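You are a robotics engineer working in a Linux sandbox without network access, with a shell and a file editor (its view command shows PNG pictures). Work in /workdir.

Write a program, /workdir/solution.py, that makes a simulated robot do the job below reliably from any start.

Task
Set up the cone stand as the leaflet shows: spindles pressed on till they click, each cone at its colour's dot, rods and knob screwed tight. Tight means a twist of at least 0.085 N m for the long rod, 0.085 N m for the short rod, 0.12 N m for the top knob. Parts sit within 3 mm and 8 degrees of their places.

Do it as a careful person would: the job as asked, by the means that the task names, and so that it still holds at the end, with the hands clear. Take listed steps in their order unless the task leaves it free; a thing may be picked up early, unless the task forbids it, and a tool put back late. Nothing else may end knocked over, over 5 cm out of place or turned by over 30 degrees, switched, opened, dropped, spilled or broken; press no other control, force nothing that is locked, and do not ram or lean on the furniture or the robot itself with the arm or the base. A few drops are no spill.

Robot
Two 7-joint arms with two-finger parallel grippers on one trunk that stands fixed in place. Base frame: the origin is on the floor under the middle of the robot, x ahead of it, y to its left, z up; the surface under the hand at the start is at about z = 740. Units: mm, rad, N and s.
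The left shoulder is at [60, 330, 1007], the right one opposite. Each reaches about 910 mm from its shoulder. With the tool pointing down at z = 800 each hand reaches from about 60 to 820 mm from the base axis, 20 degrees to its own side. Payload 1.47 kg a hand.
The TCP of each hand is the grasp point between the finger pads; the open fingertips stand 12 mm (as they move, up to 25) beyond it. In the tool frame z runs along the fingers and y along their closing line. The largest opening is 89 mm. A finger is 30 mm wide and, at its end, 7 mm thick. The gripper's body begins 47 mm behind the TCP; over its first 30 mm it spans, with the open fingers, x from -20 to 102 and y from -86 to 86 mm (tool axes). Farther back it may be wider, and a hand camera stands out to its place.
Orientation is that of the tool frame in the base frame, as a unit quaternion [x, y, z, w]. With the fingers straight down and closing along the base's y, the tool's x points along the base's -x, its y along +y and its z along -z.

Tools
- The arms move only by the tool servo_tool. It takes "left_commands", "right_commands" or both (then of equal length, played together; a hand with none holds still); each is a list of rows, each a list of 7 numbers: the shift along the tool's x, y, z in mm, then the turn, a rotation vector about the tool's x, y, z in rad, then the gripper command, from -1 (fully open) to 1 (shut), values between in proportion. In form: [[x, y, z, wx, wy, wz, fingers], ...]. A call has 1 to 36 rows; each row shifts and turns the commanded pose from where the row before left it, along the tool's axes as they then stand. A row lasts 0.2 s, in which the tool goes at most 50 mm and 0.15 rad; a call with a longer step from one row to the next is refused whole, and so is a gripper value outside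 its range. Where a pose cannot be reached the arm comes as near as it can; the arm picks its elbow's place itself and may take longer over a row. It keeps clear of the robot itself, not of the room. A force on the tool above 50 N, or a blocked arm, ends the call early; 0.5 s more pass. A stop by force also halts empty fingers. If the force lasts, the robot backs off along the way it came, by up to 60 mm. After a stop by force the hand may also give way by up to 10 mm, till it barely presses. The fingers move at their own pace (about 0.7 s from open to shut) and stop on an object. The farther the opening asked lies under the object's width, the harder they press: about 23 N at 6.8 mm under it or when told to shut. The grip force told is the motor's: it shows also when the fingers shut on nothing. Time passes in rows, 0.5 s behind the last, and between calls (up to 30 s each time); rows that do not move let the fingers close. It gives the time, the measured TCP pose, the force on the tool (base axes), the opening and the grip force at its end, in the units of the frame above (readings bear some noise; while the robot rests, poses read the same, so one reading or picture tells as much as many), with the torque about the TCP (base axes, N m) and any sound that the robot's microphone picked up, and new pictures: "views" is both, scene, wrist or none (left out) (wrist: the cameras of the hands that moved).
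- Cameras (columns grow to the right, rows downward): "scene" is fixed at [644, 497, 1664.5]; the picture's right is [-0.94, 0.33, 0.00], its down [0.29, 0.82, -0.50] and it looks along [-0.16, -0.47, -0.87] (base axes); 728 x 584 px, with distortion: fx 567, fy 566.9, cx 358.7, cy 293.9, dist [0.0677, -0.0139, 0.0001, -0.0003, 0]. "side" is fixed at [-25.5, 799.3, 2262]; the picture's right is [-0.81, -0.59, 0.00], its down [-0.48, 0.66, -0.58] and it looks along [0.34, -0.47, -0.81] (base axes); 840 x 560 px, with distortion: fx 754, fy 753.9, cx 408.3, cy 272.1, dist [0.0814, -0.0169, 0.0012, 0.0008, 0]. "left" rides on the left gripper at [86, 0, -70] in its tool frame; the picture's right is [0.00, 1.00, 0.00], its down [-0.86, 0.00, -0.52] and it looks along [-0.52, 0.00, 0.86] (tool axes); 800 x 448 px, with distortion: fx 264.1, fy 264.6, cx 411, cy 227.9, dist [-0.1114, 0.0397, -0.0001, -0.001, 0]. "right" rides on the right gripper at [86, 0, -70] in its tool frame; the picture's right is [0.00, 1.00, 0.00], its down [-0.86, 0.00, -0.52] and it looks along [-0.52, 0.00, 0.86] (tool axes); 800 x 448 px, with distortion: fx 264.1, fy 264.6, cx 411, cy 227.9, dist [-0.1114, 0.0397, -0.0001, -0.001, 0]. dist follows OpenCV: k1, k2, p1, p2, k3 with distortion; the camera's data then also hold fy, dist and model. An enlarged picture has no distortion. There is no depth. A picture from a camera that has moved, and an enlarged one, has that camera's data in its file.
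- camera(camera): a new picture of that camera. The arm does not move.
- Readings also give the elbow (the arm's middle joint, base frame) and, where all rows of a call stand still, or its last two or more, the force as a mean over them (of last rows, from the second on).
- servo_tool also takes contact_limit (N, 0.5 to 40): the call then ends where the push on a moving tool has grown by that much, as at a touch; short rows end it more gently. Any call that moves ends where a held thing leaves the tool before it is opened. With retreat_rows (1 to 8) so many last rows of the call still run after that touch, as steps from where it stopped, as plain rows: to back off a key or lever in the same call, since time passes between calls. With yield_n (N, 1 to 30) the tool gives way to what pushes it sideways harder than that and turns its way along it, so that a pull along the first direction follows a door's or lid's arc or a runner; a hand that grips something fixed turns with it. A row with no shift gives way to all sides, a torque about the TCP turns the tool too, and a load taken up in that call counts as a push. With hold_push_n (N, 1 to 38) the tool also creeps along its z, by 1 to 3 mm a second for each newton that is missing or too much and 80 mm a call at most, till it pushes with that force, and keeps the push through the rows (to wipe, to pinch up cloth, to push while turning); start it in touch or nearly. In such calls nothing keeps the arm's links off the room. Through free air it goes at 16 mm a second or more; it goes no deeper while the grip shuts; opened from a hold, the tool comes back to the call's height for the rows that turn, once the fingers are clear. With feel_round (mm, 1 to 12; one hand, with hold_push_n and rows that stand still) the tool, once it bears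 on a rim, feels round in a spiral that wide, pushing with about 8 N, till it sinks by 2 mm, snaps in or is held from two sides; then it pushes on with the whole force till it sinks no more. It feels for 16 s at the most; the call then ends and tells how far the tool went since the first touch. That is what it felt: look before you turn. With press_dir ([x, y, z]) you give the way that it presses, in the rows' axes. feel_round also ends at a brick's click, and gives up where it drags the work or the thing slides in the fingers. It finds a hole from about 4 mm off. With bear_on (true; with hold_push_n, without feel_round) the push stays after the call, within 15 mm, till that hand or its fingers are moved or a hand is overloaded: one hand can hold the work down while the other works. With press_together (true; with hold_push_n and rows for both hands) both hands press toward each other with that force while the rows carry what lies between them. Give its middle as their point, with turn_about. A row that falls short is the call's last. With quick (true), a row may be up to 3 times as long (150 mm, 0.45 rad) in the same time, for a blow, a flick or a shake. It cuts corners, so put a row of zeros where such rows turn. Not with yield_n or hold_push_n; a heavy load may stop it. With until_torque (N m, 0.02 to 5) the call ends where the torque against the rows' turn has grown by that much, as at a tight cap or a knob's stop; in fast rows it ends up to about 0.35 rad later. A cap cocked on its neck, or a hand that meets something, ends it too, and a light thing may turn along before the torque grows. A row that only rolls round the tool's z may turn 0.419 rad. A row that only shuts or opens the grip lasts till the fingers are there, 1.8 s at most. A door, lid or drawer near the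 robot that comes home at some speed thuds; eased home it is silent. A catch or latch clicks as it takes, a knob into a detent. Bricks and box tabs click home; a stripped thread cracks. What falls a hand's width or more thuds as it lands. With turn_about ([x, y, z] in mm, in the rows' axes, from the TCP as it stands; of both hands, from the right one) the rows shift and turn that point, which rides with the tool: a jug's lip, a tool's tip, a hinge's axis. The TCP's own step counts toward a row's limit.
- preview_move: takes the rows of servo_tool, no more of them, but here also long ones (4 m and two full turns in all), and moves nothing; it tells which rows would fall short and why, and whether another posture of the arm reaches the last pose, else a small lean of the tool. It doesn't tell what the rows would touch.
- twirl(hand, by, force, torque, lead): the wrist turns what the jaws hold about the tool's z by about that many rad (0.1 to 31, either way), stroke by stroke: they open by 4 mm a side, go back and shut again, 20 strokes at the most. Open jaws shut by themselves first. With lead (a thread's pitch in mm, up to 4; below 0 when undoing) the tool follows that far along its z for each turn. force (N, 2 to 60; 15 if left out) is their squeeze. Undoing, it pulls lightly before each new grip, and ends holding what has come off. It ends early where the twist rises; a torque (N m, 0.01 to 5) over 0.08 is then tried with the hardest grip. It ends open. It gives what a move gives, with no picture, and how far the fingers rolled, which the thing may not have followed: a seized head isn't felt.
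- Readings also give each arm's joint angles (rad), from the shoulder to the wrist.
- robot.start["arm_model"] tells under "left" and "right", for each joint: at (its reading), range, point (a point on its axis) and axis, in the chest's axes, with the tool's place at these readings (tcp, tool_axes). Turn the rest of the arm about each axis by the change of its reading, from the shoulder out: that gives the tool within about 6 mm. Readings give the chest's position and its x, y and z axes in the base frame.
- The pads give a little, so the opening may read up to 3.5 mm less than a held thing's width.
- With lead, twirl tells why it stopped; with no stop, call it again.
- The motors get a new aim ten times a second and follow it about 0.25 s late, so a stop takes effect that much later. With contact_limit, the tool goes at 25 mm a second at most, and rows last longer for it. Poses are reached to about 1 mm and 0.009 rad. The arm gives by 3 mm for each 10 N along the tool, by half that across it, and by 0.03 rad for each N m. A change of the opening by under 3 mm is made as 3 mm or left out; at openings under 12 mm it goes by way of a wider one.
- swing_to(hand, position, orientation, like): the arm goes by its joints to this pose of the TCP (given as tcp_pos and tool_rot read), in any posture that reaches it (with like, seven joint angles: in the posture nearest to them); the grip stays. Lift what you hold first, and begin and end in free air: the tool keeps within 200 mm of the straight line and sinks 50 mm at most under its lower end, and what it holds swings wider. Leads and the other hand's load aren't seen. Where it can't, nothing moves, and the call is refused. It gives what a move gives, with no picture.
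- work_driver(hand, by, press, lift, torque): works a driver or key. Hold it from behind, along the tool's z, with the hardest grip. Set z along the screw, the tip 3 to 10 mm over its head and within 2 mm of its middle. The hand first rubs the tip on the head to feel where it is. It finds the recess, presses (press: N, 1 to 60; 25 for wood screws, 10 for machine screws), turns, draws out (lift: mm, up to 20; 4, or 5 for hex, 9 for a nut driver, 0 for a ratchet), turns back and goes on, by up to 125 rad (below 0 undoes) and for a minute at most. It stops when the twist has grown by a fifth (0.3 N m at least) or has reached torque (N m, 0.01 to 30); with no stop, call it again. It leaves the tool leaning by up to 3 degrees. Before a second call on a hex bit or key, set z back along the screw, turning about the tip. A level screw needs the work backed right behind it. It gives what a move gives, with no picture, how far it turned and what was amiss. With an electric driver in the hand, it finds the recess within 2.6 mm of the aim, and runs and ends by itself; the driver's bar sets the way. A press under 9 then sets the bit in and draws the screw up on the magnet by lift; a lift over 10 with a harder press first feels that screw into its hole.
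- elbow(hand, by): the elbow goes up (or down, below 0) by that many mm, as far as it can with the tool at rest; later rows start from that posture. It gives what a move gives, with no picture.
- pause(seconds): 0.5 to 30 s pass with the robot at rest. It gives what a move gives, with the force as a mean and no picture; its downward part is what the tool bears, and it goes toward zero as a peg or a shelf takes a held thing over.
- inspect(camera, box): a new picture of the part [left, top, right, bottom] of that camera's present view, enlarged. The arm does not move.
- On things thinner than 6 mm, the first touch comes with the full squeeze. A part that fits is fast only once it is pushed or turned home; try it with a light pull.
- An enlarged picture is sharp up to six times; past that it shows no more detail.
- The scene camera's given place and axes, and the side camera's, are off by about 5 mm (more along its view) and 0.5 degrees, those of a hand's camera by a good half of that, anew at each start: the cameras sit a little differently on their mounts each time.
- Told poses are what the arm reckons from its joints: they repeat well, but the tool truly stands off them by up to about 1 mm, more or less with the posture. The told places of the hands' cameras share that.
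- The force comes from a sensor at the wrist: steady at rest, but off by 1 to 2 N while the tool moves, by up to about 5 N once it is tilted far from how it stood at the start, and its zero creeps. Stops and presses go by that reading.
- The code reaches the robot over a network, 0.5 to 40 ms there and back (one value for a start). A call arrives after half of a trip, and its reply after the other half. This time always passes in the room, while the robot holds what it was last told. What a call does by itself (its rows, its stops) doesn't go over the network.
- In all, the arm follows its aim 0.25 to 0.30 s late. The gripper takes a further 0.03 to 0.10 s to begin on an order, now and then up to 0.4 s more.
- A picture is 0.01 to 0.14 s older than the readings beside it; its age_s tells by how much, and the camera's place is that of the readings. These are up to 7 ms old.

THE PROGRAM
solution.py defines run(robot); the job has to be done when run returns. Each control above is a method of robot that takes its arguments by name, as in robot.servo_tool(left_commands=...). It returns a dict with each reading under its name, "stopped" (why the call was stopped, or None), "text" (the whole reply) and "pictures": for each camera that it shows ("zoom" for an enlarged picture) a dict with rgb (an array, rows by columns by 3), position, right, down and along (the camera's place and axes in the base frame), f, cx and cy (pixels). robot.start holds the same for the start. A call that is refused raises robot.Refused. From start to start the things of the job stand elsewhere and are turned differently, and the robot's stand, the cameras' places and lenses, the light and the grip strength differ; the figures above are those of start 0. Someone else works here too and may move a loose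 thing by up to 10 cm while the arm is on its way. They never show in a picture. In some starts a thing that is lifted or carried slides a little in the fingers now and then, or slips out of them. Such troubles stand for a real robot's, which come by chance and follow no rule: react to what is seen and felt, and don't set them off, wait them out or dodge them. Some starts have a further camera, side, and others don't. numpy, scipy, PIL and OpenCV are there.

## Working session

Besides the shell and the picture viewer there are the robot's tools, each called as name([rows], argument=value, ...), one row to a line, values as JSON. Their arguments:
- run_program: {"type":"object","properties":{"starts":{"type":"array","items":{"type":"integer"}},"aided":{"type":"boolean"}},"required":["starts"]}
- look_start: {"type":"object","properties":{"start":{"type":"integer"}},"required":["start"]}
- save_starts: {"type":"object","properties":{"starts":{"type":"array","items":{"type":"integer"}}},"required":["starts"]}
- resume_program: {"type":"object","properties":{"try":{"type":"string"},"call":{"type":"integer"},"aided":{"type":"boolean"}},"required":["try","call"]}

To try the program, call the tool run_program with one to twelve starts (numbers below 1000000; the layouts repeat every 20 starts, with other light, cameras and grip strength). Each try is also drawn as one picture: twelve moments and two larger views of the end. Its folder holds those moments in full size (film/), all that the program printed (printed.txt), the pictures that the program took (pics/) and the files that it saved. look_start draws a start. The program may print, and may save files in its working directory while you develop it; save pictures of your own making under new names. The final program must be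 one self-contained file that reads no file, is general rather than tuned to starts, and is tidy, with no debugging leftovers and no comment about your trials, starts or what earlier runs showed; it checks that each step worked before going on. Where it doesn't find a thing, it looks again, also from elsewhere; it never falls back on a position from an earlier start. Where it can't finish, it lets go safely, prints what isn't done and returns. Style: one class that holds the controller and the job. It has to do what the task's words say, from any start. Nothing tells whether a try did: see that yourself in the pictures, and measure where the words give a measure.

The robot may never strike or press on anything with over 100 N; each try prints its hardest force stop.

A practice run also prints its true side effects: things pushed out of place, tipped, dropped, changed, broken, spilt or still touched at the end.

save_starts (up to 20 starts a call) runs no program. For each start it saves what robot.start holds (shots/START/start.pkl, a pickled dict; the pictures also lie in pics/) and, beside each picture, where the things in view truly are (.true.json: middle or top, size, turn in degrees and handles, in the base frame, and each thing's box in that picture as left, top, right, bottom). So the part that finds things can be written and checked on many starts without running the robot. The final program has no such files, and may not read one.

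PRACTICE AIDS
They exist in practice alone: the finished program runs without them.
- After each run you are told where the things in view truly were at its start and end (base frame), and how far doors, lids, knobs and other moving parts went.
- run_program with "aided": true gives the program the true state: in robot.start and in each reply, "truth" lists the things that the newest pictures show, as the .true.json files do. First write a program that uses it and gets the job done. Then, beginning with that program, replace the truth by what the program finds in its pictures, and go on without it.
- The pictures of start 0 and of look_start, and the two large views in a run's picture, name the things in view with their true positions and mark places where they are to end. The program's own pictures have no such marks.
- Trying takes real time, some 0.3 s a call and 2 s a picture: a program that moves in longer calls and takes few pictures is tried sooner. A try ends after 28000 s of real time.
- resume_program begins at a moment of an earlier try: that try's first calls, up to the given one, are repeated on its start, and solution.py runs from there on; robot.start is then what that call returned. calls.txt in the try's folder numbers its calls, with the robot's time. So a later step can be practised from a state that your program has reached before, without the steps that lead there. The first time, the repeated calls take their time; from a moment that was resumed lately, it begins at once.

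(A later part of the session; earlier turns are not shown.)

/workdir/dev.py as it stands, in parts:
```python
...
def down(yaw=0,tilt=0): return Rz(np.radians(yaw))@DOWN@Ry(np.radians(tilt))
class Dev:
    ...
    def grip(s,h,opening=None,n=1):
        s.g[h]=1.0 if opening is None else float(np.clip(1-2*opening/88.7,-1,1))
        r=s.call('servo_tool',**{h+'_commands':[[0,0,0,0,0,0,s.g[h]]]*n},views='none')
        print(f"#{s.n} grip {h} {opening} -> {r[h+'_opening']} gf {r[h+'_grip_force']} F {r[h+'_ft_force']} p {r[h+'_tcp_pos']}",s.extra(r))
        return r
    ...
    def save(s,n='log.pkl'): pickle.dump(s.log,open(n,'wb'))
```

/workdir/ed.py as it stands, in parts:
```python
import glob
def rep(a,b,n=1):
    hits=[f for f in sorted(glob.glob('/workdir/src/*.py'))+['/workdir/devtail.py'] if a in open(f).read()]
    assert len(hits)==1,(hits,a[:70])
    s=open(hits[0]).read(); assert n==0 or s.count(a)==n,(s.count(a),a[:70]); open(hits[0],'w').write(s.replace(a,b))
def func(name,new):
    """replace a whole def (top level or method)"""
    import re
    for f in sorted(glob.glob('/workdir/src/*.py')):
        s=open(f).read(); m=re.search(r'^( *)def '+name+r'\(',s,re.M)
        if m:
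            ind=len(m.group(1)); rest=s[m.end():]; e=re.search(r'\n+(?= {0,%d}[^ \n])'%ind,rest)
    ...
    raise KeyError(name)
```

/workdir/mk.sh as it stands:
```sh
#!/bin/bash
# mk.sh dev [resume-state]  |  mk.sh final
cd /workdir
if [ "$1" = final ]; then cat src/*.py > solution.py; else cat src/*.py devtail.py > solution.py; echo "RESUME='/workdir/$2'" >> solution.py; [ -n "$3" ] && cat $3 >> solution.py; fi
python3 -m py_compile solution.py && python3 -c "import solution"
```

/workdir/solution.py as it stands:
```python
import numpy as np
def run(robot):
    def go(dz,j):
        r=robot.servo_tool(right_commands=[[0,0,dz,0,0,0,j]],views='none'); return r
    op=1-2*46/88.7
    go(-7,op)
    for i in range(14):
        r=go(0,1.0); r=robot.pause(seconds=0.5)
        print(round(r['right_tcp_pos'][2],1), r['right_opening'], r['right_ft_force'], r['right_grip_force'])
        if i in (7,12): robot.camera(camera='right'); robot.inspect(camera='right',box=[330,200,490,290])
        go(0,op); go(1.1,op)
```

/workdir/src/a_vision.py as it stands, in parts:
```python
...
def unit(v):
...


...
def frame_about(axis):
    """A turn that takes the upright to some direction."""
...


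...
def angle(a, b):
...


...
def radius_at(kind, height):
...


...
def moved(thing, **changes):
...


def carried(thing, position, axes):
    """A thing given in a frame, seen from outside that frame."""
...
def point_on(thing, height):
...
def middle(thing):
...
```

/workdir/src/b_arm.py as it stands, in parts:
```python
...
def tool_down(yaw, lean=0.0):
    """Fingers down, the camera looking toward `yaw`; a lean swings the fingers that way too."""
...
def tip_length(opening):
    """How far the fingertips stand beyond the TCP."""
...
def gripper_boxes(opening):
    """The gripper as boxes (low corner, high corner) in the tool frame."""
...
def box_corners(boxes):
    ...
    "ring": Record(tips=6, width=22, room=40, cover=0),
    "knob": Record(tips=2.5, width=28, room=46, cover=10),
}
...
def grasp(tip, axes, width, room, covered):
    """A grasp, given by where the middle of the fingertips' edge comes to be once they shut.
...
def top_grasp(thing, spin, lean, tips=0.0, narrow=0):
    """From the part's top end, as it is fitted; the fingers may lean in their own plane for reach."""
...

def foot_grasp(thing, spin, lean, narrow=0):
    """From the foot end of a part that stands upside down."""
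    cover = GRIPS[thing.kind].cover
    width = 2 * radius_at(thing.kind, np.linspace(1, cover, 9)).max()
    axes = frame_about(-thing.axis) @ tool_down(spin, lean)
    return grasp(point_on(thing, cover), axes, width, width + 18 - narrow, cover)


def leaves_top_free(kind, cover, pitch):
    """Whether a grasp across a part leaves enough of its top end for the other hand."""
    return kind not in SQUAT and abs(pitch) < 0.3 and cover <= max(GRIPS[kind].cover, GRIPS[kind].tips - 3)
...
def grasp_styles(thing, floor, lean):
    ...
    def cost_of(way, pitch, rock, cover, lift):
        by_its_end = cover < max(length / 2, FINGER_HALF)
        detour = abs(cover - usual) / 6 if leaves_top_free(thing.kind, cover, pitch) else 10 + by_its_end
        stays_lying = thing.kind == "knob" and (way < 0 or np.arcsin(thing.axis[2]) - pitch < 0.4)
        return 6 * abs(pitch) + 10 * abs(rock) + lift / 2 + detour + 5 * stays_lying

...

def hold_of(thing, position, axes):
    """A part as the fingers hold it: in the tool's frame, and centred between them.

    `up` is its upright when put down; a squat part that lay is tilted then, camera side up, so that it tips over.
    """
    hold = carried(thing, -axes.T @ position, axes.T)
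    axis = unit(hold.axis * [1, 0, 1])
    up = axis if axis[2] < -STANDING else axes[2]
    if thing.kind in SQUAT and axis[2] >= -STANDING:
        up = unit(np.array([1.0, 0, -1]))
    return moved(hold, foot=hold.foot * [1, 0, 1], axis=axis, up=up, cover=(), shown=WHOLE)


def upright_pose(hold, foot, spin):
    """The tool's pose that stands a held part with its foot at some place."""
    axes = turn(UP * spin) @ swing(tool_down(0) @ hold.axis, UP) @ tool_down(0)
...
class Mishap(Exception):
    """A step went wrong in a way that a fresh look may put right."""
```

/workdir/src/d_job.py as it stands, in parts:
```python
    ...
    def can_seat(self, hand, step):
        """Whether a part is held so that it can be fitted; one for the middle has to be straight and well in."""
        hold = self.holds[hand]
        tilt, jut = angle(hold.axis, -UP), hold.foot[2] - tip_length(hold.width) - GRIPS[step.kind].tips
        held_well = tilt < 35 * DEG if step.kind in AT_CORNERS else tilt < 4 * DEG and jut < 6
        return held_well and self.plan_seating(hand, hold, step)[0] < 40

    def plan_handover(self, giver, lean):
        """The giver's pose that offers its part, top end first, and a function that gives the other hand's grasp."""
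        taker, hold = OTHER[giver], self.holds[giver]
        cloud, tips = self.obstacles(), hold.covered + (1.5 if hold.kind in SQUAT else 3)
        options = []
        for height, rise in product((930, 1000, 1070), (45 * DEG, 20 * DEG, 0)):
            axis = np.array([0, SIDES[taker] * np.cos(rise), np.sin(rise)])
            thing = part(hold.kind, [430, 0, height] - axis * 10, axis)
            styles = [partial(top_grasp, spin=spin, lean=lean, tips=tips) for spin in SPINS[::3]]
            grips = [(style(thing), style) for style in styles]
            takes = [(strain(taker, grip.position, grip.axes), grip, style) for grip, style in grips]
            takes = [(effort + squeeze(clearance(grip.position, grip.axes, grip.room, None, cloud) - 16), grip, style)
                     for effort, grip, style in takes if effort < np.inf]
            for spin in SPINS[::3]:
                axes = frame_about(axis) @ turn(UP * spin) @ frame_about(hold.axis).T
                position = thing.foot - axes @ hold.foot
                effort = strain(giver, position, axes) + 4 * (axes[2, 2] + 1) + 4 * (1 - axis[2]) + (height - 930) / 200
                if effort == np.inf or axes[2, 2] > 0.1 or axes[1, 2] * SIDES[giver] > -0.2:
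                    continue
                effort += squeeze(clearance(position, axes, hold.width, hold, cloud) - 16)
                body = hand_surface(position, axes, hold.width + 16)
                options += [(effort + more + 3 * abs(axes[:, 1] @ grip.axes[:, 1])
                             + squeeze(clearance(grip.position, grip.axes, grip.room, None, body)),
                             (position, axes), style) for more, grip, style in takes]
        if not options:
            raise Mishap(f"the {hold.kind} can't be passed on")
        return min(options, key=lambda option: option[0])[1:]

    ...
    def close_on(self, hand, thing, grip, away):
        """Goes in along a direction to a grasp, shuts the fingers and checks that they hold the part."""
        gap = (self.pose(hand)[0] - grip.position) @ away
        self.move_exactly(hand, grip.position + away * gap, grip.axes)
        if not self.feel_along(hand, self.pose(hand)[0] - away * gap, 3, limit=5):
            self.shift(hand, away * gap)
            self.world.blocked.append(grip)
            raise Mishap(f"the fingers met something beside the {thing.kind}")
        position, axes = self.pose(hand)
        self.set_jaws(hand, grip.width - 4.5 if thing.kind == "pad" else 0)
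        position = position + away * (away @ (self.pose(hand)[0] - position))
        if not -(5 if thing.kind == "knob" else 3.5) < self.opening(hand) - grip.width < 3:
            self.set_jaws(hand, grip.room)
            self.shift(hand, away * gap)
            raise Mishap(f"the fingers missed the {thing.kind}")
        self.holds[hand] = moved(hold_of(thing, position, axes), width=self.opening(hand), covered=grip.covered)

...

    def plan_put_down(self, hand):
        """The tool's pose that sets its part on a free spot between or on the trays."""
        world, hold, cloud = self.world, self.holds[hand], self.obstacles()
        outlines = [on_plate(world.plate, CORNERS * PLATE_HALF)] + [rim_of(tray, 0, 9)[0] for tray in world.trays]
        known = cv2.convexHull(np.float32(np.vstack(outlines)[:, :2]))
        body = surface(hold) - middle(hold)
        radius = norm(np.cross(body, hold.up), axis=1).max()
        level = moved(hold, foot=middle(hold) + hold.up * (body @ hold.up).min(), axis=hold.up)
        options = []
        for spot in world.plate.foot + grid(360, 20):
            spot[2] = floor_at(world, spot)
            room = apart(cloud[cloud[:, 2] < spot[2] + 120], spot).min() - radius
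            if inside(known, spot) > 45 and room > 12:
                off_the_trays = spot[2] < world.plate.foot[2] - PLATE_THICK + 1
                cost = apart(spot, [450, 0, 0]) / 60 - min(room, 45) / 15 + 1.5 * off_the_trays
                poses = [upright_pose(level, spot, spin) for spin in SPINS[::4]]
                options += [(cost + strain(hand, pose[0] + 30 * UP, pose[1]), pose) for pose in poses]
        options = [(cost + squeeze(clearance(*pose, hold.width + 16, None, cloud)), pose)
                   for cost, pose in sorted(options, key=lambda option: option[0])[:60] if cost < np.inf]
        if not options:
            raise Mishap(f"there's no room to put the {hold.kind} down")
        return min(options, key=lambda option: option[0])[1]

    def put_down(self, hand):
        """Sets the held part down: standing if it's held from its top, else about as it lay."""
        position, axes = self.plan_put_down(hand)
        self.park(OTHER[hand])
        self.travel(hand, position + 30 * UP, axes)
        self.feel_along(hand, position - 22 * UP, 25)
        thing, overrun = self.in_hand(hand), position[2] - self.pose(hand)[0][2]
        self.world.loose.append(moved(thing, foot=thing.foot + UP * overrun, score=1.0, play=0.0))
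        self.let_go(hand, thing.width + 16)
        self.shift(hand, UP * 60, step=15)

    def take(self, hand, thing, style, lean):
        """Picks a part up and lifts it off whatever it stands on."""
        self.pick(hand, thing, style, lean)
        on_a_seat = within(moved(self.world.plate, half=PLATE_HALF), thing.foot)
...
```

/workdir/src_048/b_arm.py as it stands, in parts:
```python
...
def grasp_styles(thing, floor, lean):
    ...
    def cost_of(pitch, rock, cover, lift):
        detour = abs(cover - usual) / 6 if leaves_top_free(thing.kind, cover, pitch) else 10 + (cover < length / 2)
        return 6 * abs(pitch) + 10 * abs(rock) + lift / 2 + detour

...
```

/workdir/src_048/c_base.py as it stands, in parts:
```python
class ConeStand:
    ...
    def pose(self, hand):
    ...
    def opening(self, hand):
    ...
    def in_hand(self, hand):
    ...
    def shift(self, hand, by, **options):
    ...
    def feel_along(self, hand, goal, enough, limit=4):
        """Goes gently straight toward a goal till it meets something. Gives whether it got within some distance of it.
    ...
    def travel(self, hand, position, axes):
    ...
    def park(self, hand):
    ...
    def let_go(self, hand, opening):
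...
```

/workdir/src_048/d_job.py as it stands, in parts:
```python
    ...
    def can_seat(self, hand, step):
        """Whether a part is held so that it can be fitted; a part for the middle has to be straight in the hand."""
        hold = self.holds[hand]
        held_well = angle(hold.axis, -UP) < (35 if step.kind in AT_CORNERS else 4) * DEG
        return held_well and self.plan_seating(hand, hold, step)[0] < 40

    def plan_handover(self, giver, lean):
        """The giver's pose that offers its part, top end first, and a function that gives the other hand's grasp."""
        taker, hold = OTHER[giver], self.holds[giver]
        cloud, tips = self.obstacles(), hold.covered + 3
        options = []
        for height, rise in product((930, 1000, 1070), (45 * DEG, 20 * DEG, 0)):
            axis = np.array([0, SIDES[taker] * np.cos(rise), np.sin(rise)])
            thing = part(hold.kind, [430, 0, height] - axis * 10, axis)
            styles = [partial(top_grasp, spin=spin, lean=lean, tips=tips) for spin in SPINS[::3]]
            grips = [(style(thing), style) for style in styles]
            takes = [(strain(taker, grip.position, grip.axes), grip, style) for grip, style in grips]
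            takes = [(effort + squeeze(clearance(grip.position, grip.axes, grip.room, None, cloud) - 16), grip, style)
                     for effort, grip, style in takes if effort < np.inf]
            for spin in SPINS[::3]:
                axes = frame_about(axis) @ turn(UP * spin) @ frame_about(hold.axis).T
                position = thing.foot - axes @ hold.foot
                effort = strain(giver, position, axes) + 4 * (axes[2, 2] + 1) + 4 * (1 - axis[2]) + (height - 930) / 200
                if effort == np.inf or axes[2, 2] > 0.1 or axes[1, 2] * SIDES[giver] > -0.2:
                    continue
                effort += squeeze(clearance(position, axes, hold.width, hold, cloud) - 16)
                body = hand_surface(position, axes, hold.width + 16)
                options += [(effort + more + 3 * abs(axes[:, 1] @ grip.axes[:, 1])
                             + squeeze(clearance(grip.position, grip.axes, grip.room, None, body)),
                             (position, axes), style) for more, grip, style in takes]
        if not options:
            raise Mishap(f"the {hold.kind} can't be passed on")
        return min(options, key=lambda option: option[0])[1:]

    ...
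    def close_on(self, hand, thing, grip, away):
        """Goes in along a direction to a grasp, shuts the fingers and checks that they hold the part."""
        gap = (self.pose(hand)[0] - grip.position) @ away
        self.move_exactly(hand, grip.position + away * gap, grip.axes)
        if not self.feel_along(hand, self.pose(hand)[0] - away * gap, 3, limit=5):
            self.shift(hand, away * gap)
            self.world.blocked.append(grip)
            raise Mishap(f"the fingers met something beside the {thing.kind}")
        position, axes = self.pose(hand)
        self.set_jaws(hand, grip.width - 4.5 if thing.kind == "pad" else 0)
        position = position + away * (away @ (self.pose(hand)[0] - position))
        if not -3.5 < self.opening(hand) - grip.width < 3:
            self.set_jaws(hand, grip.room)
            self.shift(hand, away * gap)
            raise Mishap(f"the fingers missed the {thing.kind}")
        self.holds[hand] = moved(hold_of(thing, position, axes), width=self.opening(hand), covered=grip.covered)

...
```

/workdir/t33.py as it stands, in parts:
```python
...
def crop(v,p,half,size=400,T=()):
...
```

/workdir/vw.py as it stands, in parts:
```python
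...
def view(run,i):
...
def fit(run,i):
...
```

```bash
cd /workdir && python - <<'E'
from ed import rep, func
rep("""        if not -(5 if thing.kind == "knob" else 3.5) < self.opening(hand) - grip.width < 3:""","""        if not -3.5 < self.opening(hand) - grip.width < 3:""")
rep("""hold.covered + (1.5 if hold.kind in SQUAT else 3)""","""hold.covered + 3""")
rep("""        \"\"\"Whether a part is held so that it can be fitted; one for the middle has to be straight and well in.\"\"\"""","""        \"\"\"Whether a part is held so that it can be fitted; a part for the middle has to be straight in the hand.\"\"\"""")
rep("""        tilt, jut = angle(hold.axis, -UP), hold.foot[2] - tip_length(hold.width) - GRIPS[step.kind].tips
        held_well = tilt < 35 * DEG if step.kind in AT_CORNERS else tilt < 4 * DEG and jut < 6
""","""        held_well = angle(hold.axis, -UP) < (35 if step.kind in AT_CORNERS else 4) * DEG
""")
rep("""Record(tips=2.5, width=28, room=46, cover=10)""","""Record(tips=2.5, width=28, room=46, cover=0)""")
func("foot_grasp",'''
def foot_grasp(thing, spin, lean, narrow=0):
    """From the foot end of a part that stands upside down; a squat part is taken whole."""
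    if thing.kind in SQUAT:
        flipped = moved(thing, foot=point_on(thing, SHAPES[thing.kind].length + 1.0), axis=-thing.axis)
        return top_grasp(flipped, spin, lean, narrow=narrow)
    cover, width = GRIPS[thing.kind].cover, 2 * radius_at(thing.kind, 1.0)
    axes = frame_about(-thing.axis) @ tool_down(spin, lean)
    return grasp(point_on(thing, cover), axes, width, width + 18 - narrow, cover)
''')
rep("""        by_its_end = cover < max(length / 2, FINGER_HALF)
        detour = abs(cover - usual) / 6 if leaves_top_free(thing.kind, cover, pitch) else 10 + by_its_end
""","""        detour = abs(cover - usual) / 6 if leaves_top_free(thing.kind, cover, pitch) else 10 + (cover < length / 2)
""")
func("hold_of",'''
def hold_of(thing, position, axes):
    """A part as the fingers hold it: in the tool's frame, and centred between them.

    `up` is its upright when put down. A squat part that doesn't stand is let go with the tool at a tilt, so that it
    tips over: from its top onto its side, and from there onto its foot.
    """
    hold = carried(thing, -axes.T @ position, axes.T)
    axis, tilt = unit(hold.axis * [1, 0, 1]), 0.0
    up = axis if axis[2] < -STANDING else axes[2]
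    if thing.kind in SQUAT and axis[2] >= -STANDING:
        tilt = (76 if axis[2] > STANDING else 45) * DEG
        up = np.array([np.sin(tilt), 0, -np.cos(tilt)])
    return moved(hold, foot=hold.foot * [1, 0, 1], axis=axis, up=up, tilt=tilt, cover=(), shown=WHOLE)
''')
rep("""        level = moved(hold, foot=middle(hold) + hold.up * (body @ hold.up).min(), axis=hold.up)
""","""        wrist = box_corners(gripper_boxes(hold.width)[:3]) - middle(hold)
        underside = min((body @ hold.up).min(), (wrist @ hold.up).min() - 12)
        level = moved(hold, foot=middle(hold) + hold.up * underside, axis=hold.up)
""")
func("put_down",'''
    def put_down(self, hand):
        """Sets the held part down: standing if it's held from its top, else about as it lay or so that it tips over."""
        position, axes = self.plan_put_down(hand)
        self.park(OTHER[hand])
        self.travel(hand, position + 30 * UP, axes)
        self.feel_along(hand, position if self.holds[hand].tilt else position - 22 * UP, 25)
        thing, overrun = self.in_hand(hand), position[2] - self.pose(hand)[0][2]
        self.world.loose.append(moved(thing, foot=thing.foot + UP * overrun, score=1.0, play=0.0))
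        self.let_go(hand, thing.width + 16)
        self.shift(hand, UP * 60, step=15)
        if thing.tilt:
            raise Mishap(f"the {thing.kind} didn't stand and had to be tipped over")
''')
E
diff <(cat src_048/*.py) <(cat src/*.py) | grep -c '^[<>]'; awk 'length>120' src/*.py; grep -n "def carried" -A6 src/*.py; grep -n "def moved" -A4 src/*.py; cat > x8.py <<'E'
E
./mk.sh dev "050_start12:1473" x8.py
```

```text
61
src/a_vision.py:152:def carried(thing, position, axes):
src/a_vision.py-153-    """A thing given in a frame, seen from outside that frame."""
src/a_vision.py-154-    return moved(thing, foot=position + axes @ thing.foot, axis=axes @ thing.axis, spoke=axes @ thing.spoke)
src/a_vision.py-155-
src/a_vision.py-156-
src/a_vision.py-157-def point_on(thing, height):
src/a_vision.py-158-    return thing.foot + np.multiply.outer(height, thing.axis)
src/a_vision.py:148:def moved(thing, **changes):
src/a_vision.py-149-    return Record(**{**vars(thing), **changes})
src/a_vision.py-150-
src/a_vision.py-151-
src/a_vision.py-152-def carried(thing, position, axes):
```

resume_program(try="050_start12", call=1473)

```text
start 12: the program ran to its end; ended at 2975 s after 820 calls; force stops 0; side effects: none; picture: runs/054_start12/film.png
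truly, at the start (base frame, mm): cone stand base middle [659.0, -87.0, 752.0], turned -93.0 degrees; cone pad middle [494.0, 309.0, 750.0], turned -88.0 degrees; cone holder middle [574.0, 312.0, 763.0], turned -88.0 degrees; yellow thread cone middle [797.0, -404.0, 787.0], turned 168.0 degrees; cone pad middle [497.0, 231.0, 750.0], turned -88.0 degrees; cone holder middle [743.0, 264.0, 757.0], turned 70.0 degrees; red thread cone middle [629.0, -251.0, 793.0], turned 36.0 degrees; cone pad middle [499.0, 153.0, 750.0], turned -88.0 degrees; cone holder middle [568.0, 264.0, 763.0], turned 95.0 degrees; green thread cone middle [656.0, -497.0, 793.0], turned -92.0 degrees; cone pad middle [501.0, 75.0, 750.0], turned -88.0 degrees; cone holder middle [604.0, 88.0, 763.0], turned 46.0 degrees; blue thread cone middle [728.0, -313.0, 787.0], turned 133.0 degrees; thread guide ring middle [513.0, -445.0, 755.0], turned -92.0 degrees; cone spindle middle [644.0, 314.0, 775.0], turned -88.0 degrees; cone spindle middle [741.0, 178.0, 746.0], turned -19.0 degrees
truly, at the end (base frame, mm): cone stand base middle [659.0, -86.0, 752.0], turned -93.0 degrees; cone pad middle [612.0, -34.0, 758.0], turned -107.0 degrees; yellow thread cone middle [612.0, -35.0, 810.0], turned -162.0 degrees; cone pad middle [710.0, -40.0, 758.0], turned -68.0 degrees; red thread cone middle [607.0, -132.0, 810.0], turned 36.0 degrees; cone pad middle [705.0, -137.0, 758.0], turned -68.0 degrees; cone holder middle [608.0, -133.0, 783.0], turned -5.0 degrees; green thread cone middle [710.0, -39.0, 810.0], turned -172.0 degrees; cone pad middle [608.0, -132.0, 758.0], turned -158.0 degrees; blue thread cone middle [705.0, -138.0, 810.0], turned -127.0 degrees; thread guide ring middle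 [659.0, -87.0, 920.0], turned -91.0 degrees; cone spindle middle [607.0, -133.0, 783.0], turned 127.0 degrees; long rod middle [659.0, -86.0, 807.0], turned -82.0 degrees; short rod middle [659.0, -86.0, 894.0], turned -82.0 degrees; top knob middle [659.0, -86.0, 938.0], turned -8.0 degrees; cone tray middle [561.0, -376.0, 747.0], turned -92.0 degrees
Trouble: resumed.
Trouble: the knob didn't stand and had to be tipped over.
Trouble: the fingers missed the knob.
Trouble: the knob didn't stand and had to be tipped over.
The cone stand is set up.
calls 2293 views 349 real 698
```

```bash
cd /workdir && W=170 ./lg 054_start12 | grep -v swing | cut -c1-170 | head -80
```

```text
!!!!! MISHAP 1473 resumed
===== recover 1473
  settle knob [218,219] play 1.5 d [-2.6 -0.8 -1.6] axis [0.11,-0.01,0.99] score 0.18 
===== survey 1485
  plate [658.3 -85.4 754. ] -0.042 trays 2 walls 2
    knob  [ 687.4 -248.9  764.3] [0.0,-0.0,-1.0] 0.73 
===== 1621 knob real 102 
  plan right left [ 687.4 -248.9  764.3] [0.0,-0.0,-1.0] cost 76.5 {'spin': 3.32,'lean': 0.0,'narrow': 0.0} lean 0 CRAMPED
  set_aside ring  [658.3 -85.4 911.8]
1622 servo r [713.7,-484.6,968.2] F [0.2,0.6,0.9] Tz -0.04 o 40.0 j -0.112 t 2099
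  settle ring [246] play 0.0 d [0.4 0.3 0. ] axis [0.0,-0.0,1.0] score 0.88 
1629 servo r [659.1,-84.8,991.7] F [0.9,0.1,0.6] Tz 0.03 o 40.0 j 0.035 t 2108
1630 servo r [659.0,-84.9,991.4] F [0.7,0.6,0.7] Tz 0.02 o 40.0 j 0.044 t 2109
1631 servo r [658.5,-84.9,992.0] F [0.9,0.2,0.7] Tz 0.02 o 40.0 j 0.035 t 2109
1632 servo r [658.6,-84.8,943.4] F [0.9,0.4,0.6] Tz 0.02 o 40.0 j 0.035 t 2113 cont=5
1633 servo r [658.6,-85.2,943.6] F [1.1,0.1,0.8] Tz 0.03 o 21.1 j 0.035 t 2114
1634 servo r [658.5,-85.4,981.6] F [0.7,0.1,0.2] Tz 0.03 o 21.1 j 0.037 t 2116 cont=6
  put_down
1641 servo r [558.5,135.0,778.5] F [0.8,0.2,1.4] Tz 0.02 o 21.1 j -0.286 t 2126 cont=4 STOP 10 (right hand): the force on the
1642 servo r [558.4,135.0,778.4] F [0.6,0.1,0.8] Tz 0.03 o 37.2 j -0.286 t 2127
1643 servo r [557.6,134.0,838.2] F [1.0,0.4,0.9] Tz 0.01 o 37.2 j -0.286 t 2129
  plan right left [ 687.4 -248.9  764.3] [0.0,-0.0,-1.0] cost 76.5 {'spin': 3.32,'lean': 0.0,'narrow': 0.0} lean 0 CRAMPED
1644 servo r [557.9,134.1,838.4] F [0.7,0.2,0.7] Tz 0.01 o 46.4 j -0.286 t 2131
  settle knob [247] play 0.0 d [-0.9 -0.2  0. ] axis [0.0,-0.0,-1.0] score 0.82 
1653 servo r [686.1,-249.0,826.5] F [1.0,-0.1,0.7] Tz 0.02 o 46.4 j -0.049 t 2142
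1654 servo r [687.2,-248.6,826.6] F [1.0,0.2,0.5] Tz 0.02 o 46.4 j -0.033 t 2142
1655 servo r [686.3,-249.8,827.6] F [1.2,0.1,0.4] Tz 0.02 o 46.4 j -0.051 t 2143
1656 servo r [686.2,-249.4,773.9] F [1.3,0.4,2.4] Tz 0.03 o 46.4 j -0.047 t 2146 cont=5
1657 servo r [686.7,-249.4,776.5] F [1.1,0.1,5.8] Tz 0.0 o 26.8 j -0.049 t 2148
1658 servo r [685.9,-249.6,802.3] F [0.7,-0.1,0.1] Tz 0.0 o 26.4 j -0.047 t 2150 cont=6
  put_down
1665 servo r [479.0,-18.5,793.9] F [0.7,-0.2,0.8] Tz 0.02 o 26.4 j 2.759 t 2162 cont=4
1666 servo r [478.9,-18.5,793.9] F [0.6,-0.1,0.6] Tz 0.01 o 42.4 j 2.759 t 2163
1667 servo r [479.1,-18.5,853.9] F [0.7,0.2,1.2] Tz -0.04 o 42.4 j 2.646 t 2165
!!!!! MISHAP 1667 the knob didn't stand and had to be tipped over
===== recover 1667
  settle ring [249,250] play 1.5 d [ 3.  -0.3 -1.9] axis [-0.15,0.01,0.99] score 0.41 
===== survey 1678
  plate [657.9 -85.4 754. ] -0.042 trays 2 walls 2
    ring  [559.3 135.7 746.6] [0.0,-0.0,1.0] 0.85 
    knob  [485.2 -13.4 740.1] [-0.0,-0.0,1.0] 0.72 
===== 1798 ring real 226 
  plan right right [559.3 135.7 746.6] [0.0,-0.0,1.0] cost 0.0 {'spin': 3.84,'lean': 0.0,'narrow': 0.0} lean 0 
1799 servo r [713.2,-485.6,967.7] F [1.2,0.6,1.0] Tz -0.09 o 39.6 j -0.157 t 2323
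  settle ring [277] play 0.0 d [-0.7 -1.   0. ] axis [0.0,-0.0,1.0] score 0.93 
1808 servo r [559.2,135.5,826.4] F [1.0,0.1,1.0] Tz 0.0 o 39.6 j 0.058 t 2334
1809 servo r [557.7,134.4,827.2] F [1.5,0.5,1.1] Tz 0.0 o 39.6 j 0.065 t 2334
1810 servo r [558.9,134.4,825.6] F [1.4,0.1,0.6] Tz 0.01 o 39.6 j 0.063 t 2335
1811 servo r [559.0,134.6,778.0] F [1.1,-0.1,1.4] Tz 0.02 o 39.6 j 0.065 t 2338 cont=5
1812 servo r [559.0,134.6,778.1] F [1.2,-0.2,0.9] Tz 0.01 o 22.1 j 0.065 t 2340
1813 servo r [558.7,134.5,807.2] F [1.3,0.4,0.2] Tz 0.02 o 22.1 j 0.065 t 2342 cont=6
  settle short rod [279] play 0 d [ 0.5 -0.3  0. ] axis [-0.0,-0.0,1.0] score 0.94 
1821 servo r [659.0,-86.4,984.2] F [1.5,-0.1,0.4] Tz 0.01 o 22.1 j 0.459 t 2350
1822 servo r [658.8,-85.4,983.4] F [1.5,0.4,0.8] Tz 0.01 o 22.1 j 0.452 t 2351
1823 servo r [658.0,-86.6,983.6] F [1.1,0.1,0.5] Tz 0.01 o 22.1 j 0.456 t 2353
1824 servo r [658.4,-86.3,943.3] F [1.2,-0.2,1.6] Tz 0.01 o 22.1 j 0.456 t 2356 cont=4 STOP 11 (right hand): the force on the
  rise -0.1 xy [-0.1 -0.5]
1825 servo r [658.4,-86.3,943.2] F [1.4,0.0,1.0] Tz 0.02 o 40.0 j 0.456 t 2357
1826 servo r [658.2,-86.3,984.8] F [1.6,0.3,0.4] Tz 0.01 o 40.0 j 0.457 t 2358
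  settle ring [280] play 0 d [-0.3 -0.2  0. ] axis [0.0,-0.0,1.0] score 0.84 
===== 1827 knob real 251 
  plan right right [485.2 -13.4 740.1] [-0.0,-0.0,1.0] cost 0.0 {'spin': 3.84,'lean': 0.0,'narrow': 0.0} lean 0 
1828 servo r [658.2,-86.2,985.0] F [1.5,0.1,1.0] Tz 0.01 o 46.0 j 0.457 t 2362
  settle knob [281] play 0.0 d [-1.4 -1.8  0. ] axis [0.0,0.0,1.0] score 0.50 
1835 servo r [523.9,-58.5,845.3] F [1.1,0.1,1.1] Tz 0.0 o 46.0 j -0.173 t 2368
1837 servo r [485.6,-13.6,819.9] F [1.4,-0.2,0.6] Tz 0.01 o 46.0 j -0.049 t 2369
  settle knob [282,283] play 6.0 d [-4.  -4.6  0.2] axis [0.21,0.3,0.93] score 0.58 
1838 servo r [485.6,-13.7,820.0] F [1.6,0.1,0.7] Tz 0.01 o 46.0 j -0.051 t 2370
1841 servo r [500.1,9.3,823.3] F [1.6,0.1,0.7] Tz 0.0 o 46.0 j -0.363 t 2373
1842 servo r [488.3,-8.4,767.1] F [1.4,0.1,0.9] Tz 0.0 o 46.0 j -0.365 t 2377 cont=5
1843 servo r [488.5,-8.3,767.5] F [2.1,-0.2,1.6] Tz -0.02 o 17.6 j -0.363 t 2378
1844 servo r [488.0,-8.2,767.2] F [1.1,0.0,1.2] Tz -0.01 o 46.4 j -0.363 t 2379
1845 servo r [500.0,10.1,822.1] F [1.4,0.2,0.5] Tz -0.01 o 46.4 j -0.354 t 2380
!!!!! MISHAP 1845 the fingers missed the knob
===== recover 1845
  settle knob [285,286] play 1.5 d [4.1 1.7 0.1] axis [-0.17,-0.07,0.98] score 0.19 
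===== survey 1857
  plate [658.1 -85.5 754. ] -0.042 trays 2 walls 2
    knob  [471.8  -7.8 751.2] [0.83,-0.47,0.3] 0.76 
===== 1993 knob real 355 
```

```bash
cd /workdir && W=170 ./lg 054_start12 | grep -v swing | cut -c1-170 | sed -n 80,125p; cat vw.py; python - <<'E'
import sys; sys.path.insert(0,'/workdir')
import vw,t33,numpy as np
from PIL import Image
S=vw.S
im=Image.new('RGB',(1600,400))
p=np.array([482,-13,750.])
for i,k in enumerate([281,282,283]):
    v=vw.view('054_start12',k); t=vw.fit('054_start12',k if k!=283 else 282)[2]
    im.paste(t33.crop(v,p,30,T=[t]),(i*400,0))
im.save('pics/a.png')
E
```

```text
===== 1993 knob real 355 
  plan left right [471.8  -7.8 751.2] [0.83,-0.47,0.3] cost 16.3 {'floor': 740.03,'way': 1.0,'pitch': 0.0,'rock': 0.0,'cover': 24.0,'lift': 0.0,'narrow': 0.0} lean 0 
1998 servo l [400.1,369.7,1059.9] F [-0.4,-0.4,-1.0] Tz -0.01 o 42.4 j -0.113 t 2562
2005 servo l [449.4,-63.1,855.5] F [-0.4,-0.4,-1.2] Tz 0.0 o 42.4 j 0.304 t 2570
2007 servo l [479.3,-12.4,830.8] F [-0.4,-0.4,-1.0] Tz -0.01 o 42.4 j 0.192 t 2572
  settle knob [313,314] play 0.7 d [0.2 0.1 0.1] axis [0.84,-0.46,0.3] score 0.81 
2008 servo l [479.3,-12.4,830.8] F [-0.5,-0.5,-1.0] Tz -0.01 o 42.4 j 0.192 t 2573
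2011 servo l [479.8,-10.9,830.8] F [-0.7,-0.4,-1.1] Tz -0.01 o 42.4 j 0.197 t 2576
2012 servo l [479.7,-12.1,830.6] F [-0.7,-0.2,-0.8] Tz -0.01 o 42.4 j 0.192 t 2576
2013 servo l [479.2,-12.4,830.9] F [-0.5,-0.3,-1.0] Tz -0.01 o 42.4 j 0.201 t 2577
2014 servo l [479.6,-12.2,766.7] F [-0.4,-0.6,-0.9] Tz -0.01 o 42.4 j 0.206 t 2581 cont=5
2015 servo l [479.6,-12.2,766.8] F [-0.3,-0.6,-0.8] Tz -0.01 o 27.6 j 0.201 t 2582
2016 servo l [479.4,-12.2,796.3] F [-0.3,-0.4,-1.2] Tz -0.01 o 27.6 j 0.199 t 2584 cont=6
  put_down
2022 servo l [509.7,111.9,775.1] F [-1.1,-0.3,-0.6] Tz -0.02 o 27.6 j 2.454 t 2594 cont=4 STOP 8 (left hand): the force on the t
2023 servo l [509.7,111.9,775.1] F [-0.9,-0.7,-1.0] Tz 0.03 o 43.6 j 2.454 t 2596
2024 servo l [509.5,112.5,835.1] F [-0.4,-0.5,-0.6] Tz 0.03 o 43.6 j 2.239 t 2597
!!!!! MISHAP 2024 the knob didn't stand and had to be tipped over
===== recover 2024
  settle knob [316,317] play 1.5 d [-1.9  0.2  1.5] axis [0.14,0.0,0.99] score 0.22 
===== survey 2039
  plate [658.2 -85.5 754. ] -0.042 trays 2 walls 2
    knob  [506.9 109.1 746.2] [0.0,0.0,1.0] 0.81 
===== 2174 knob real 466 
  plan right right [506.9 109.1 746.2] [0.0,0.0,1.0] cost 0.0 {'spin': 3.84,'lean': 0.0,'narrow': 0.0} lean 0 
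2175 servo r [713.6,-484.8,968.2] F [0.7,-0.3,1.5] Tz 0.01 o 46.4 j -0.18 t 2782
  settle knob [344] play 0.0 d [-0.  -0.3  0. ] axis [-0.0,-0.0,1.0] score 0.78 
2185 servo r [506.6,108.4,826.3] F [0.7,0.1,1.2] Tz -0.02 o 46.4 j 0.082 t 2794
2186 servo r [507.3,108.3,826.2] F [0.9,-0.5,1.4] Tz 0.0 o 46.4 j 0.089 t 2794
2187 servo r [507.0,109.7,826.3] F [0.9,-0.4,1.4] Tz -0.01 o 46.4 j 0.089 t 2795
2188 servo r [506.4,109.4,773.8] F [0.7,0.0,1.3] Tz -0.01 o 46.4 j 0.091 t 2798 cont=5
2189 servo r [506.5,109.0,774.4] F [0.6,-0.3,1.2] Tz -0.01 o 27.6 j 0.091 t 2800
2190 servo r [506.5,109.3,803.6] F [0.9,0.1,1.0] Tz -0.02 o 27.6 j 0.091 t 2802 cont=6
  settle short rod [346] play 0 d [ 0.4 -0.2  0. ] axis [-0.0,-0.0,1.0] score 0.89 
2197 servo r [659.2,-85.9,980.6] F [0.9,-0.2,1.2] Tz -0.02 o 27.6 j 0.038 t 2809
2198 servo r [658.0,-84.0,979.9] F [0.5,-0.2,1.2] Tz -0.02 o 27.6 j 0.04 t 2810
2199 servo r [659.4,-87.1,979.9] F [0.5,-0.1,1.2] Tz -0.01 o 27.6 j 0.037 t 2812
2200 servo r [658.6,-86.1,963.3] F [0.6,0.0,1.1] Tz 0.0 o 27.6 j 0.038 t 2814 cont=4 STOP 7 (right hand): the force on the 
  rise 5.3 xy [ 0.  -0.4]
2201 servo r [658.4,-86.5,962.8] F [0.0,2.1,2.7] Tz 0.01 o 27.6 j 2.321 t 2818 hold=3 unti=0.06
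2202 servo r [658.9,-87.8,962.2] F [0.6,-0.2,1.2] Tz -0.02 o 37.2 j 2.318 t 2819
2203 servo r [659.0,-87.1,962.0] F [1.2,-0.5,1.3] Tz -0.02 o 37.2 j -2.606 t 2822
2204 servo r [658.8,-85.9,962.0] F [1.1,-0.5,1.5] Tz -0.02 o 37.2 j -2.602 t 2823
2205 servo r [658.7,-85.7,963.0] F [1.0,-0.8,1.4] Tz -0.02 o 37.2 j -2.602 t 2824
2206 servo r [658.6,-85.6,963.3] F [1.0,-2.3,1.8] Tz 0.0 o 27.6 j -2.606 t 2824
2207 servo r [658.1,-85.6,962.5] F [1.1,-0.5,3.6] Tz 0.0 o 27.6 j 2.236 t 2832 hold=3 unti=0.06
"""vw.py run id... : logged views with their fits"""
import lib,viz,sys,pickle,os,cv2,numpy as np
S=lib.load()
def view(run,i):
    hand,pic,opening,fix,white,hold,truth,n=pickle.load(open(f'/workdir/runs/{run}/v/{i:03d}.pkl','rb')); pic['rgb']=cv2.imdecode(pic['rgb'],1)
    c=S.ConeStand.__new__(S.ConeStand); c.white={hand:white}; v=c.view_of(hand,pic,opening,fix); v.hold,v.truth,v.hand,v.opening,v.n=hold,truth,hand,opening,n; return v
def fit(run,i):
    for j in (i,i+1):
        f=f'/workdir/runs/{run}/v/fit{j:03d}.pkl'
        if os.path.exists(f):
            r=pickle.load(open(f,'rb'))
            if i in r[0]: return r
if __name__=='__main__':
    ims=[]
    for a in sys.argv[1:]:
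        if not a.isdigit(): run=a; continue
        v=view(run,int(a)); r=fit(run,int(a)); T=([r[2]] if r else [])+([S.carried(v.hold,v.position,v.axes)] if v.hold else [])
        ims.append(viz.draw(S,v,T,label=a))
    viz.sheet(ims,2 if len(ims)<5 else 3,'pics/a.png',1 if len(ims)<3 else .8 if len(ims)<5 else .62)
```

View /workdir/pics/a.png

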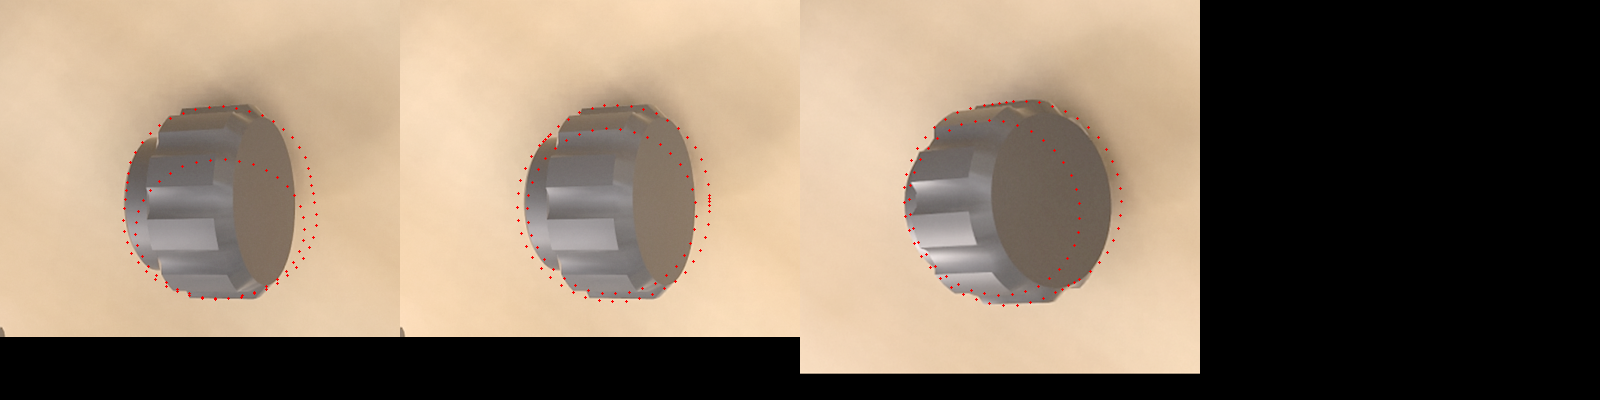

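```bash
cd /workdir && ./mk.sh dev "050_start9:1015" x8.py; ls runs/050_start9/st runs/050_start11/st runs/050_start6/st
```

```text
runs/050_start11/st:
1079.pkl
1103.pkl
1233.pkl
125.pkl
1262.pkl
1287.pkl
1417.pkl
1446.pkl
1471.pkl
159.pkl
1601.pkl
1630.pkl
1655.pkl
1785.pkl
1814.pkl
1839.pkl
1969.pkl
1998.pkl
2023.pkl
2153.pkl
2182.pkl
2207.pkl
228.pkl
2337.pkl
2366.pkl
2391.pkl
2521.pkl
2550.pkl
2575.pkl
2705.pkl
2734.pkl
2759.pkl
285.pkl
2889.pkl
2918.pkl
2943.pkl
3073.pkl
3102.pkl
3127.pkl
3257.pkl
3286.pkl
3311.pkl
3441.pkl
347.pkl
3470.pkl
3495.pkl
3625.pkl
3654.pkl
3679.pkl
379.pkl
3809.pkl
3838.pkl
3863.pkl
3993.pkl
4022.pkl
4047.pkl
410.pkl
4177.pkl
4206.pkl
4231.pkl
4361.pkl
4390.pkl
4415.pkl
443.pkl
4545.pkl
4574.pkl
4599.pkl
4729.pkl
473.pkl
4758.pkl
4783.pkl
4913.pkl
4942.pkl
4967.pkl
504.pkl
5097.pkl
5126.pkl
5151.pkl
5281.pkl
5310.pkl
5335.pkl
538.pkl
5465.pkl
5494.pkl
5519.pkl
563.pkl
5649.pkl
592.pkl
683.pkl
774.pkl
800.pkl
834.pkl
865.pkl
895.pkl
926.pkl
940.pkl

runs/050_start6/st:
1128.pkl
1171.pkl
124.pkl
1315.pkl
1337.pkl
1486.pkl
1502.pkl
1652.pkl
1666.pkl
1815.pkl
1831.pkl
191.pkl
1980.pkl
1996.pkl
2144.pkl
2160.pkl
2313.pkl
2356.pkl
2499.pkl
2514.pkl
262.pkl
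2661.pkl
330.pkl
398.pkl
424.pkl
454.pkl
487.pkl
519.pkl
552.pkl
583.pkl
607.pkl
631.pkl
725.pkl
822.pkl
849.pkl
883.pkl
913.pkl
946.pkl
972.pkl
986.pkl

runs/050_start9/st:
1015.pkl
125.pkl
188.pkl
262.pkl
328.pkl
403.pkl
436.pkl
463.pkl
498.pkl
531.pkl
565.pkl
596.pkl
625.pkl
651.pkl
750.pkl
842.pkl
870.pkl
903.pkl
932.pkl
962.pkl
990.pkl
```

resume_program(try="050_start9", call=1015)

```text
start 9: the program ran to its end; ended at 1958 s after 448 calls; force stops 0; side effects: none; picture: runs/055_start9/film.png
truly, at the start (base frame, mm): cone stand base middle [507.0, 15.0, 752.0], turned -90.0 degrees; cone pad middle [355.0, 412.0, 750.0], turned -90.0 degrees; cone holder middle [435.0, 412.0, 763.0], turned -90.0 degrees; yellow thread cone middle [493.0, -311.0, 793.0], turned -85.0 degrees; cone pad middle [355.0, 334.0, 750.0], turned -90.0 degrees; cone holder middle [435.0, 334.0, 763.0], turned -90.0 degrees; red thread cone middle [598.0, -136.0, 787.0], turned -106.0 degrees; cone pad middle [355.0, 256.0, 750.0], turned -90.0 degrees; cone holder middle [602.0, 270.0, 757.0], turned -106.0 degrees; green thread cone middle [500.0, -388.0, 793.0], turned -85.0 degrees; cone pad middle [355.0, 178.0, 750.0], turned -90.0 degrees; cone holder middle [449.0, 218.0, 763.0], turned -141.0 degrees; blue thread cone middle [485.0, -233.0, 793.0], turned -85.0 degrees; thread guide ring middle [351.0, -355.0, 755.0], turned -85.0 degrees; cone spindle middle [495.0, 419.0, 752.0], turned 104.0 degrees; cone spindle middle [485.0, 372.0, 752.0], turned 157.0 degrees
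truly, at the end (base frame, mm): cone stand base middle [507.0, 15.0, 752.0], turned -90.0 degrees; cone pad middle [458.0, 64.0, 758.0], turned 69.0 degrees; cone holder middle [457.0, -34.0, 783.0], turned -141.0 degrees; yellow thread cone middle [458.0, 62.0, 810.0], turned -93.0 degrees; cone pad middle [556.0, 63.0, 758.0], turned -120.0 degrees; cone holder middle [458.0, 63.0, 783.0], turned -123.0 degrees; red thread cone middle [458.0, -34.0, 810.0], turned -115.0 degrees; cone pad middle [556.0, -35.0, 758.0], turned -130.0 degrees; cone holder middle [556.0, 64.0, 783.0], turned -146.0 degrees; green thread cone middle [556.0, 63.0, 810.0], turned -175.0 degrees; cone pad middle [458.0, -34.0, 758.0], turned -140.0 degrees; cone holder middle [556.0, -34.0, 783.0], turned -165.0 degrees; blue thread cone middle [556.0, -34.0, 810.0], turned 5.0 degrees; thread guide ring middle [507.0, 15.0, 920.0], turned -89.0 degrees; cone spindle middle [458.0, 64.0, 783.0], turned 141.0 degrees; cone spindle middle [458.0, -34.0, 783.0], turned 117.0 degrees
Trouble: resumed.
Trouble: the knob didn't stand and had to be tipped over.
The cone stand is set up.
calls 1463 views 190 real 491
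```

```bash
cd /workdir && W=170 ./lg 055_start9 | grep -v "swing\|settle" | cut -c1-150 | head -60; cat last.py | head -30
```

```text
!!!!! MISHAP 1015 resumed
===== recover 1015
===== survey 1036
  plate [506.9  13.3 753.7] -0.006 trays 2 walls 2
    knob  [455.5  89.4 763.8] [-0.12,0.95,0.29] 0.56 
===== 1161 knob real 132 
  plan right left [455.5  89.4 763.8] [-0.12,0.95,0.29] cost 5.3 {'floor': 753.67,'way': 1.0,'pitch': -0.25,'rock': -0.14,'cover': 28.0,'lift': 0.0,'n
1162 servo r [562.6,-386.9,967.8] F [0.6,-0.9,1.2] Tz 0.07 o 43.2 j 0.215 t 1531
1171 servo r [495.5,133.1,875.3] F [1.1,-0.6,0.4] Tz -0.04 o 43.2 j -0.649 t 1543
1173 servo r [441.0,119.6,843.1] F [1.2,-0.7,0.5] Tz -0.04 o 43.2 j -0.541 t 1544
1174 servo r [441.2,119.7,843.0] F [1.3,-0.6,0.5] Tz -0.04 o 43.2 j -0.541 t 1545
1177 servo r [442.2,119.8,843.2] F [1.2,-0.7,0.4] Tz -0.04 o 43.2 j -0.529 t 1548
1178 servo r [440.8,120.5,843.4] F [1.2,-0.6,0.5] Tz -0.05 o 43.2 j -0.536 t 1549
1179 servo r [442.1,119.9,842.7] F [1.2,-0.8,0.5] Tz -0.04 o 43.2 j -0.536 t 1550
1180 servo r [451.8,105.4,785.6] F [1.1,-0.7,0.6] Tz -0.04 o 43.2 j -0.518 t 1553 cont=5
1181 servo r [451.6,105.7,785.5] F [1.0,-0.5,0.6] Tz -0.05 o 28.1 j -0.518 t 1554
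1182 servo r [451.9,105.9,815.2] F [1.2,-0.7,0.3] Tz -0.05 o 28.1 j -0.538 t 1556 cont=6
  put_down
  SHORTFALL 2.2 right [451.9 105.9 815.2] [ 440.3 -198.1  803.1]
1191 servo r [440.3,-198.0,774.1] F [1.2,-0.7,0.8] Tz 0.14 o 28.1 j -2.644 t 1574 cont=4 STOP 8 (right hand): the force on the 
1192 servo r [440.2,-198.0,774.0] F [1.3,-0.4,0.4] Tz 0.13 o 44.4 j -2.644 t 1575
1193 servo r [439.6,-197.6,834.3] F [1.1,-0.5,0.1] Tz 0.12 o 44.4 j -2.351 t 1577
!!!!! MISHAP 1193 the knob didn't stand and had to be tipped over
===== recover 1193
===== survey 1211
  plate [507.   13.3 753.7] -0.006 trays 2 walls 2
    knob  [ 444.8 -190.3  745.8] [0.0,-0.0,1.0] 0.76 
===== 1336 knob real 264 
  plan left left [ 444.8 -190.3  745.8] [0.0,-0.0,1.0] cost 0.0 {'spin': 2.27,'lean': 0.0,'narrow': 0.0} lean 0 
1340 servo l [400.0,370.1,1059.8] F [-0.5,0.5,0.1] Tz -0.03 o 46.4 j -0.106 t 1754
1348 servo l [445.7,-189.0,825.9] F [-0.5,0.5,0.0] Tz -0.03 o 46.4 j 0.073 t 1763
1349 servo l [445.5,-189.1,825.8] F [-0.5,0.6,0.0] Tz -0.03 o 46.4 j 0.073 t 1764
1350 servo l [444.3,-189.3,826.0] F [-0.6,0.6,-0.1] Tz -0.03 o 46.4 j 0.075 t 1765
1351 servo l [444.6,-189.1,773.2] F [-0.4,0.5,0.1] Tz -0.02 o 46.4 j 0.077 t 1768 cont=5
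1352 servo l [444.6,-189.1,773.2] F [-0.5,0.5,0.1] Tz -0.02 o 27.5 j 0.077 t 1769
1353 servo l [445.0,-189.3,803.7] F [-0.3,0.6,-0.1] Tz -0.02 o 27.5 j 0.077 t 1772 cont=6
1360 servo l [505.1,15.8,979.5] F [-0.5,0.6,-0.2] Tz -0.02 o 27.5 j -0.089 t 1779
1361 servo l [505.3,14.8,979.0] F [-0.5,0.7,-0.2] Tz -0.03 o 27.5 j -0.091 t 1780
1362 servo l [506.8,14.5,979.4] F [-0.5,0.6,-0.1] Tz -0.02 o 27.5 j -0.089 t 1781
1363 servo l [506.4,14.7,962.3] F [-0.5,0.9,0.1] Tz -0.03 o 27.5 j -0.087 t 1783 cont=4 STOP 7 (left hand): the force on the t
  rise 5.4 xy [0.7 0.1]
1364 servo l [506.6,14.6,961.8] F [0.0,1.8,3.9] Tz 0.0 o 27.5 j -2.435 t 1787 hold=3 unti=0.06
1365 servo l [506.6,15.0,961.8] F [-0.6,0.6,0.0] Tz -0.02 o 37.2 j -2.436 t 1789
1366 servo l [506.2,14.4,960.6] F [-0.8,0.6,0.2] Tz -0.03 o 37.2 j 2.662 t 1792
1367 servo l [506.0,14.9,960.5] F [-0.5,0.6,0.0] Tz -0.03 o 37.2 j 2.665 t 1793
1368 servo l [506.2,13.8,961.7] F [-0.6,0.7,-0.2] Tz -0.02 o 37.2 j 2.665 t 1793
1369 servo l [505.9,15.1,962.6] F [-0.5,0.7,-0.3] Tz -0.03 o 37.2 j 2.665 t 1794
1370 servo l [506.0,15.1,962.6] F [-0.4,0.7,-0.3] Tz -0.02 o 27.5 j 2.665 t 1795
1371 servo l [505.8,14.7,961.8] F [-0.4,0.8,2.5] Tz -0.01 o 27.5 j -2.318 t 1803 hold=3 unti=0.06
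1372 servo l [506.0,14.6,960.7] F [-0.5,0.4,0.0] Tz -0.03 o 37.6 j -2.318 t 1804
1373 servo l [506.2,15.1,960.3] F [-0.7,0.5,-0.2] Tz -0.04 o 37.6 j 2.784 t 1807
1374 servo l [506.1,14.7,960.4] F [-0.6,0.7,-0.1] Tz -0.03 o 37.6 j 2.786 t 1808
1375 servo l [505.7,14.6,962.2] F [-0.6,0.3,-0.4] Tz -0.03 o 37.6 j 2.801 t 1809
1376 servo l [506.1,14.0,962.3] F [-0.3,0.6,0.0] Tz -0.03 o 37.6 j 2.782 t 1810
1377 servo l [506.5,14.3,962.6] F [0.7,1.3,0.4] Tz -0.01 o 27.5 j 2.782 t 1811
1378 servo l [506.7,14.4,961.7] F [0.7,1.9,3.3] Tz -0.01 o 27.5 j -2.347 t 1818 hold=3 unti=0.06
1379 servo l [506.1,14.1,959.9] F [-0.5,0.6,-0.1] Tz -0.04 o 37.6 j -2.346 t 1819
1380 servo l [506.2,14.5,960.0] F [-0.4,0.2,0.0] Tz -0.03 o 37.6 j 2.749 t 1823
1381 servo l [506.0,15.3,959.8] F [-0.5,0.4,0.0] Tz -0.03 o 37.6 j 2.766 t 1823
1382 servo l [505.8,13.8,962.8] F [-0.8,0.4,-0.1] Tz -0.04 o 37.6 j 2.754 t 1824
import sys,glob,re
from PIL import Image
runs=sys.argv[1:]; W,H=400,224; im=Image.new('RGB',(W*4,H*((len(runs)+1)//2)))
for i,r in enumerate(runs):
    f=sorted(glob.glob(f'runs/{r}/pics/*_zoom.png'),key=lambda f:int(re.findall(r'(\d+)_zoom',f)[0]))[-2:]
    for j,g in enumerate(f): im.paste(Image.open(g).resize((W,H)),((i%2*2+j)*W,i//2*H))
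im.save('pics/a.png')
```

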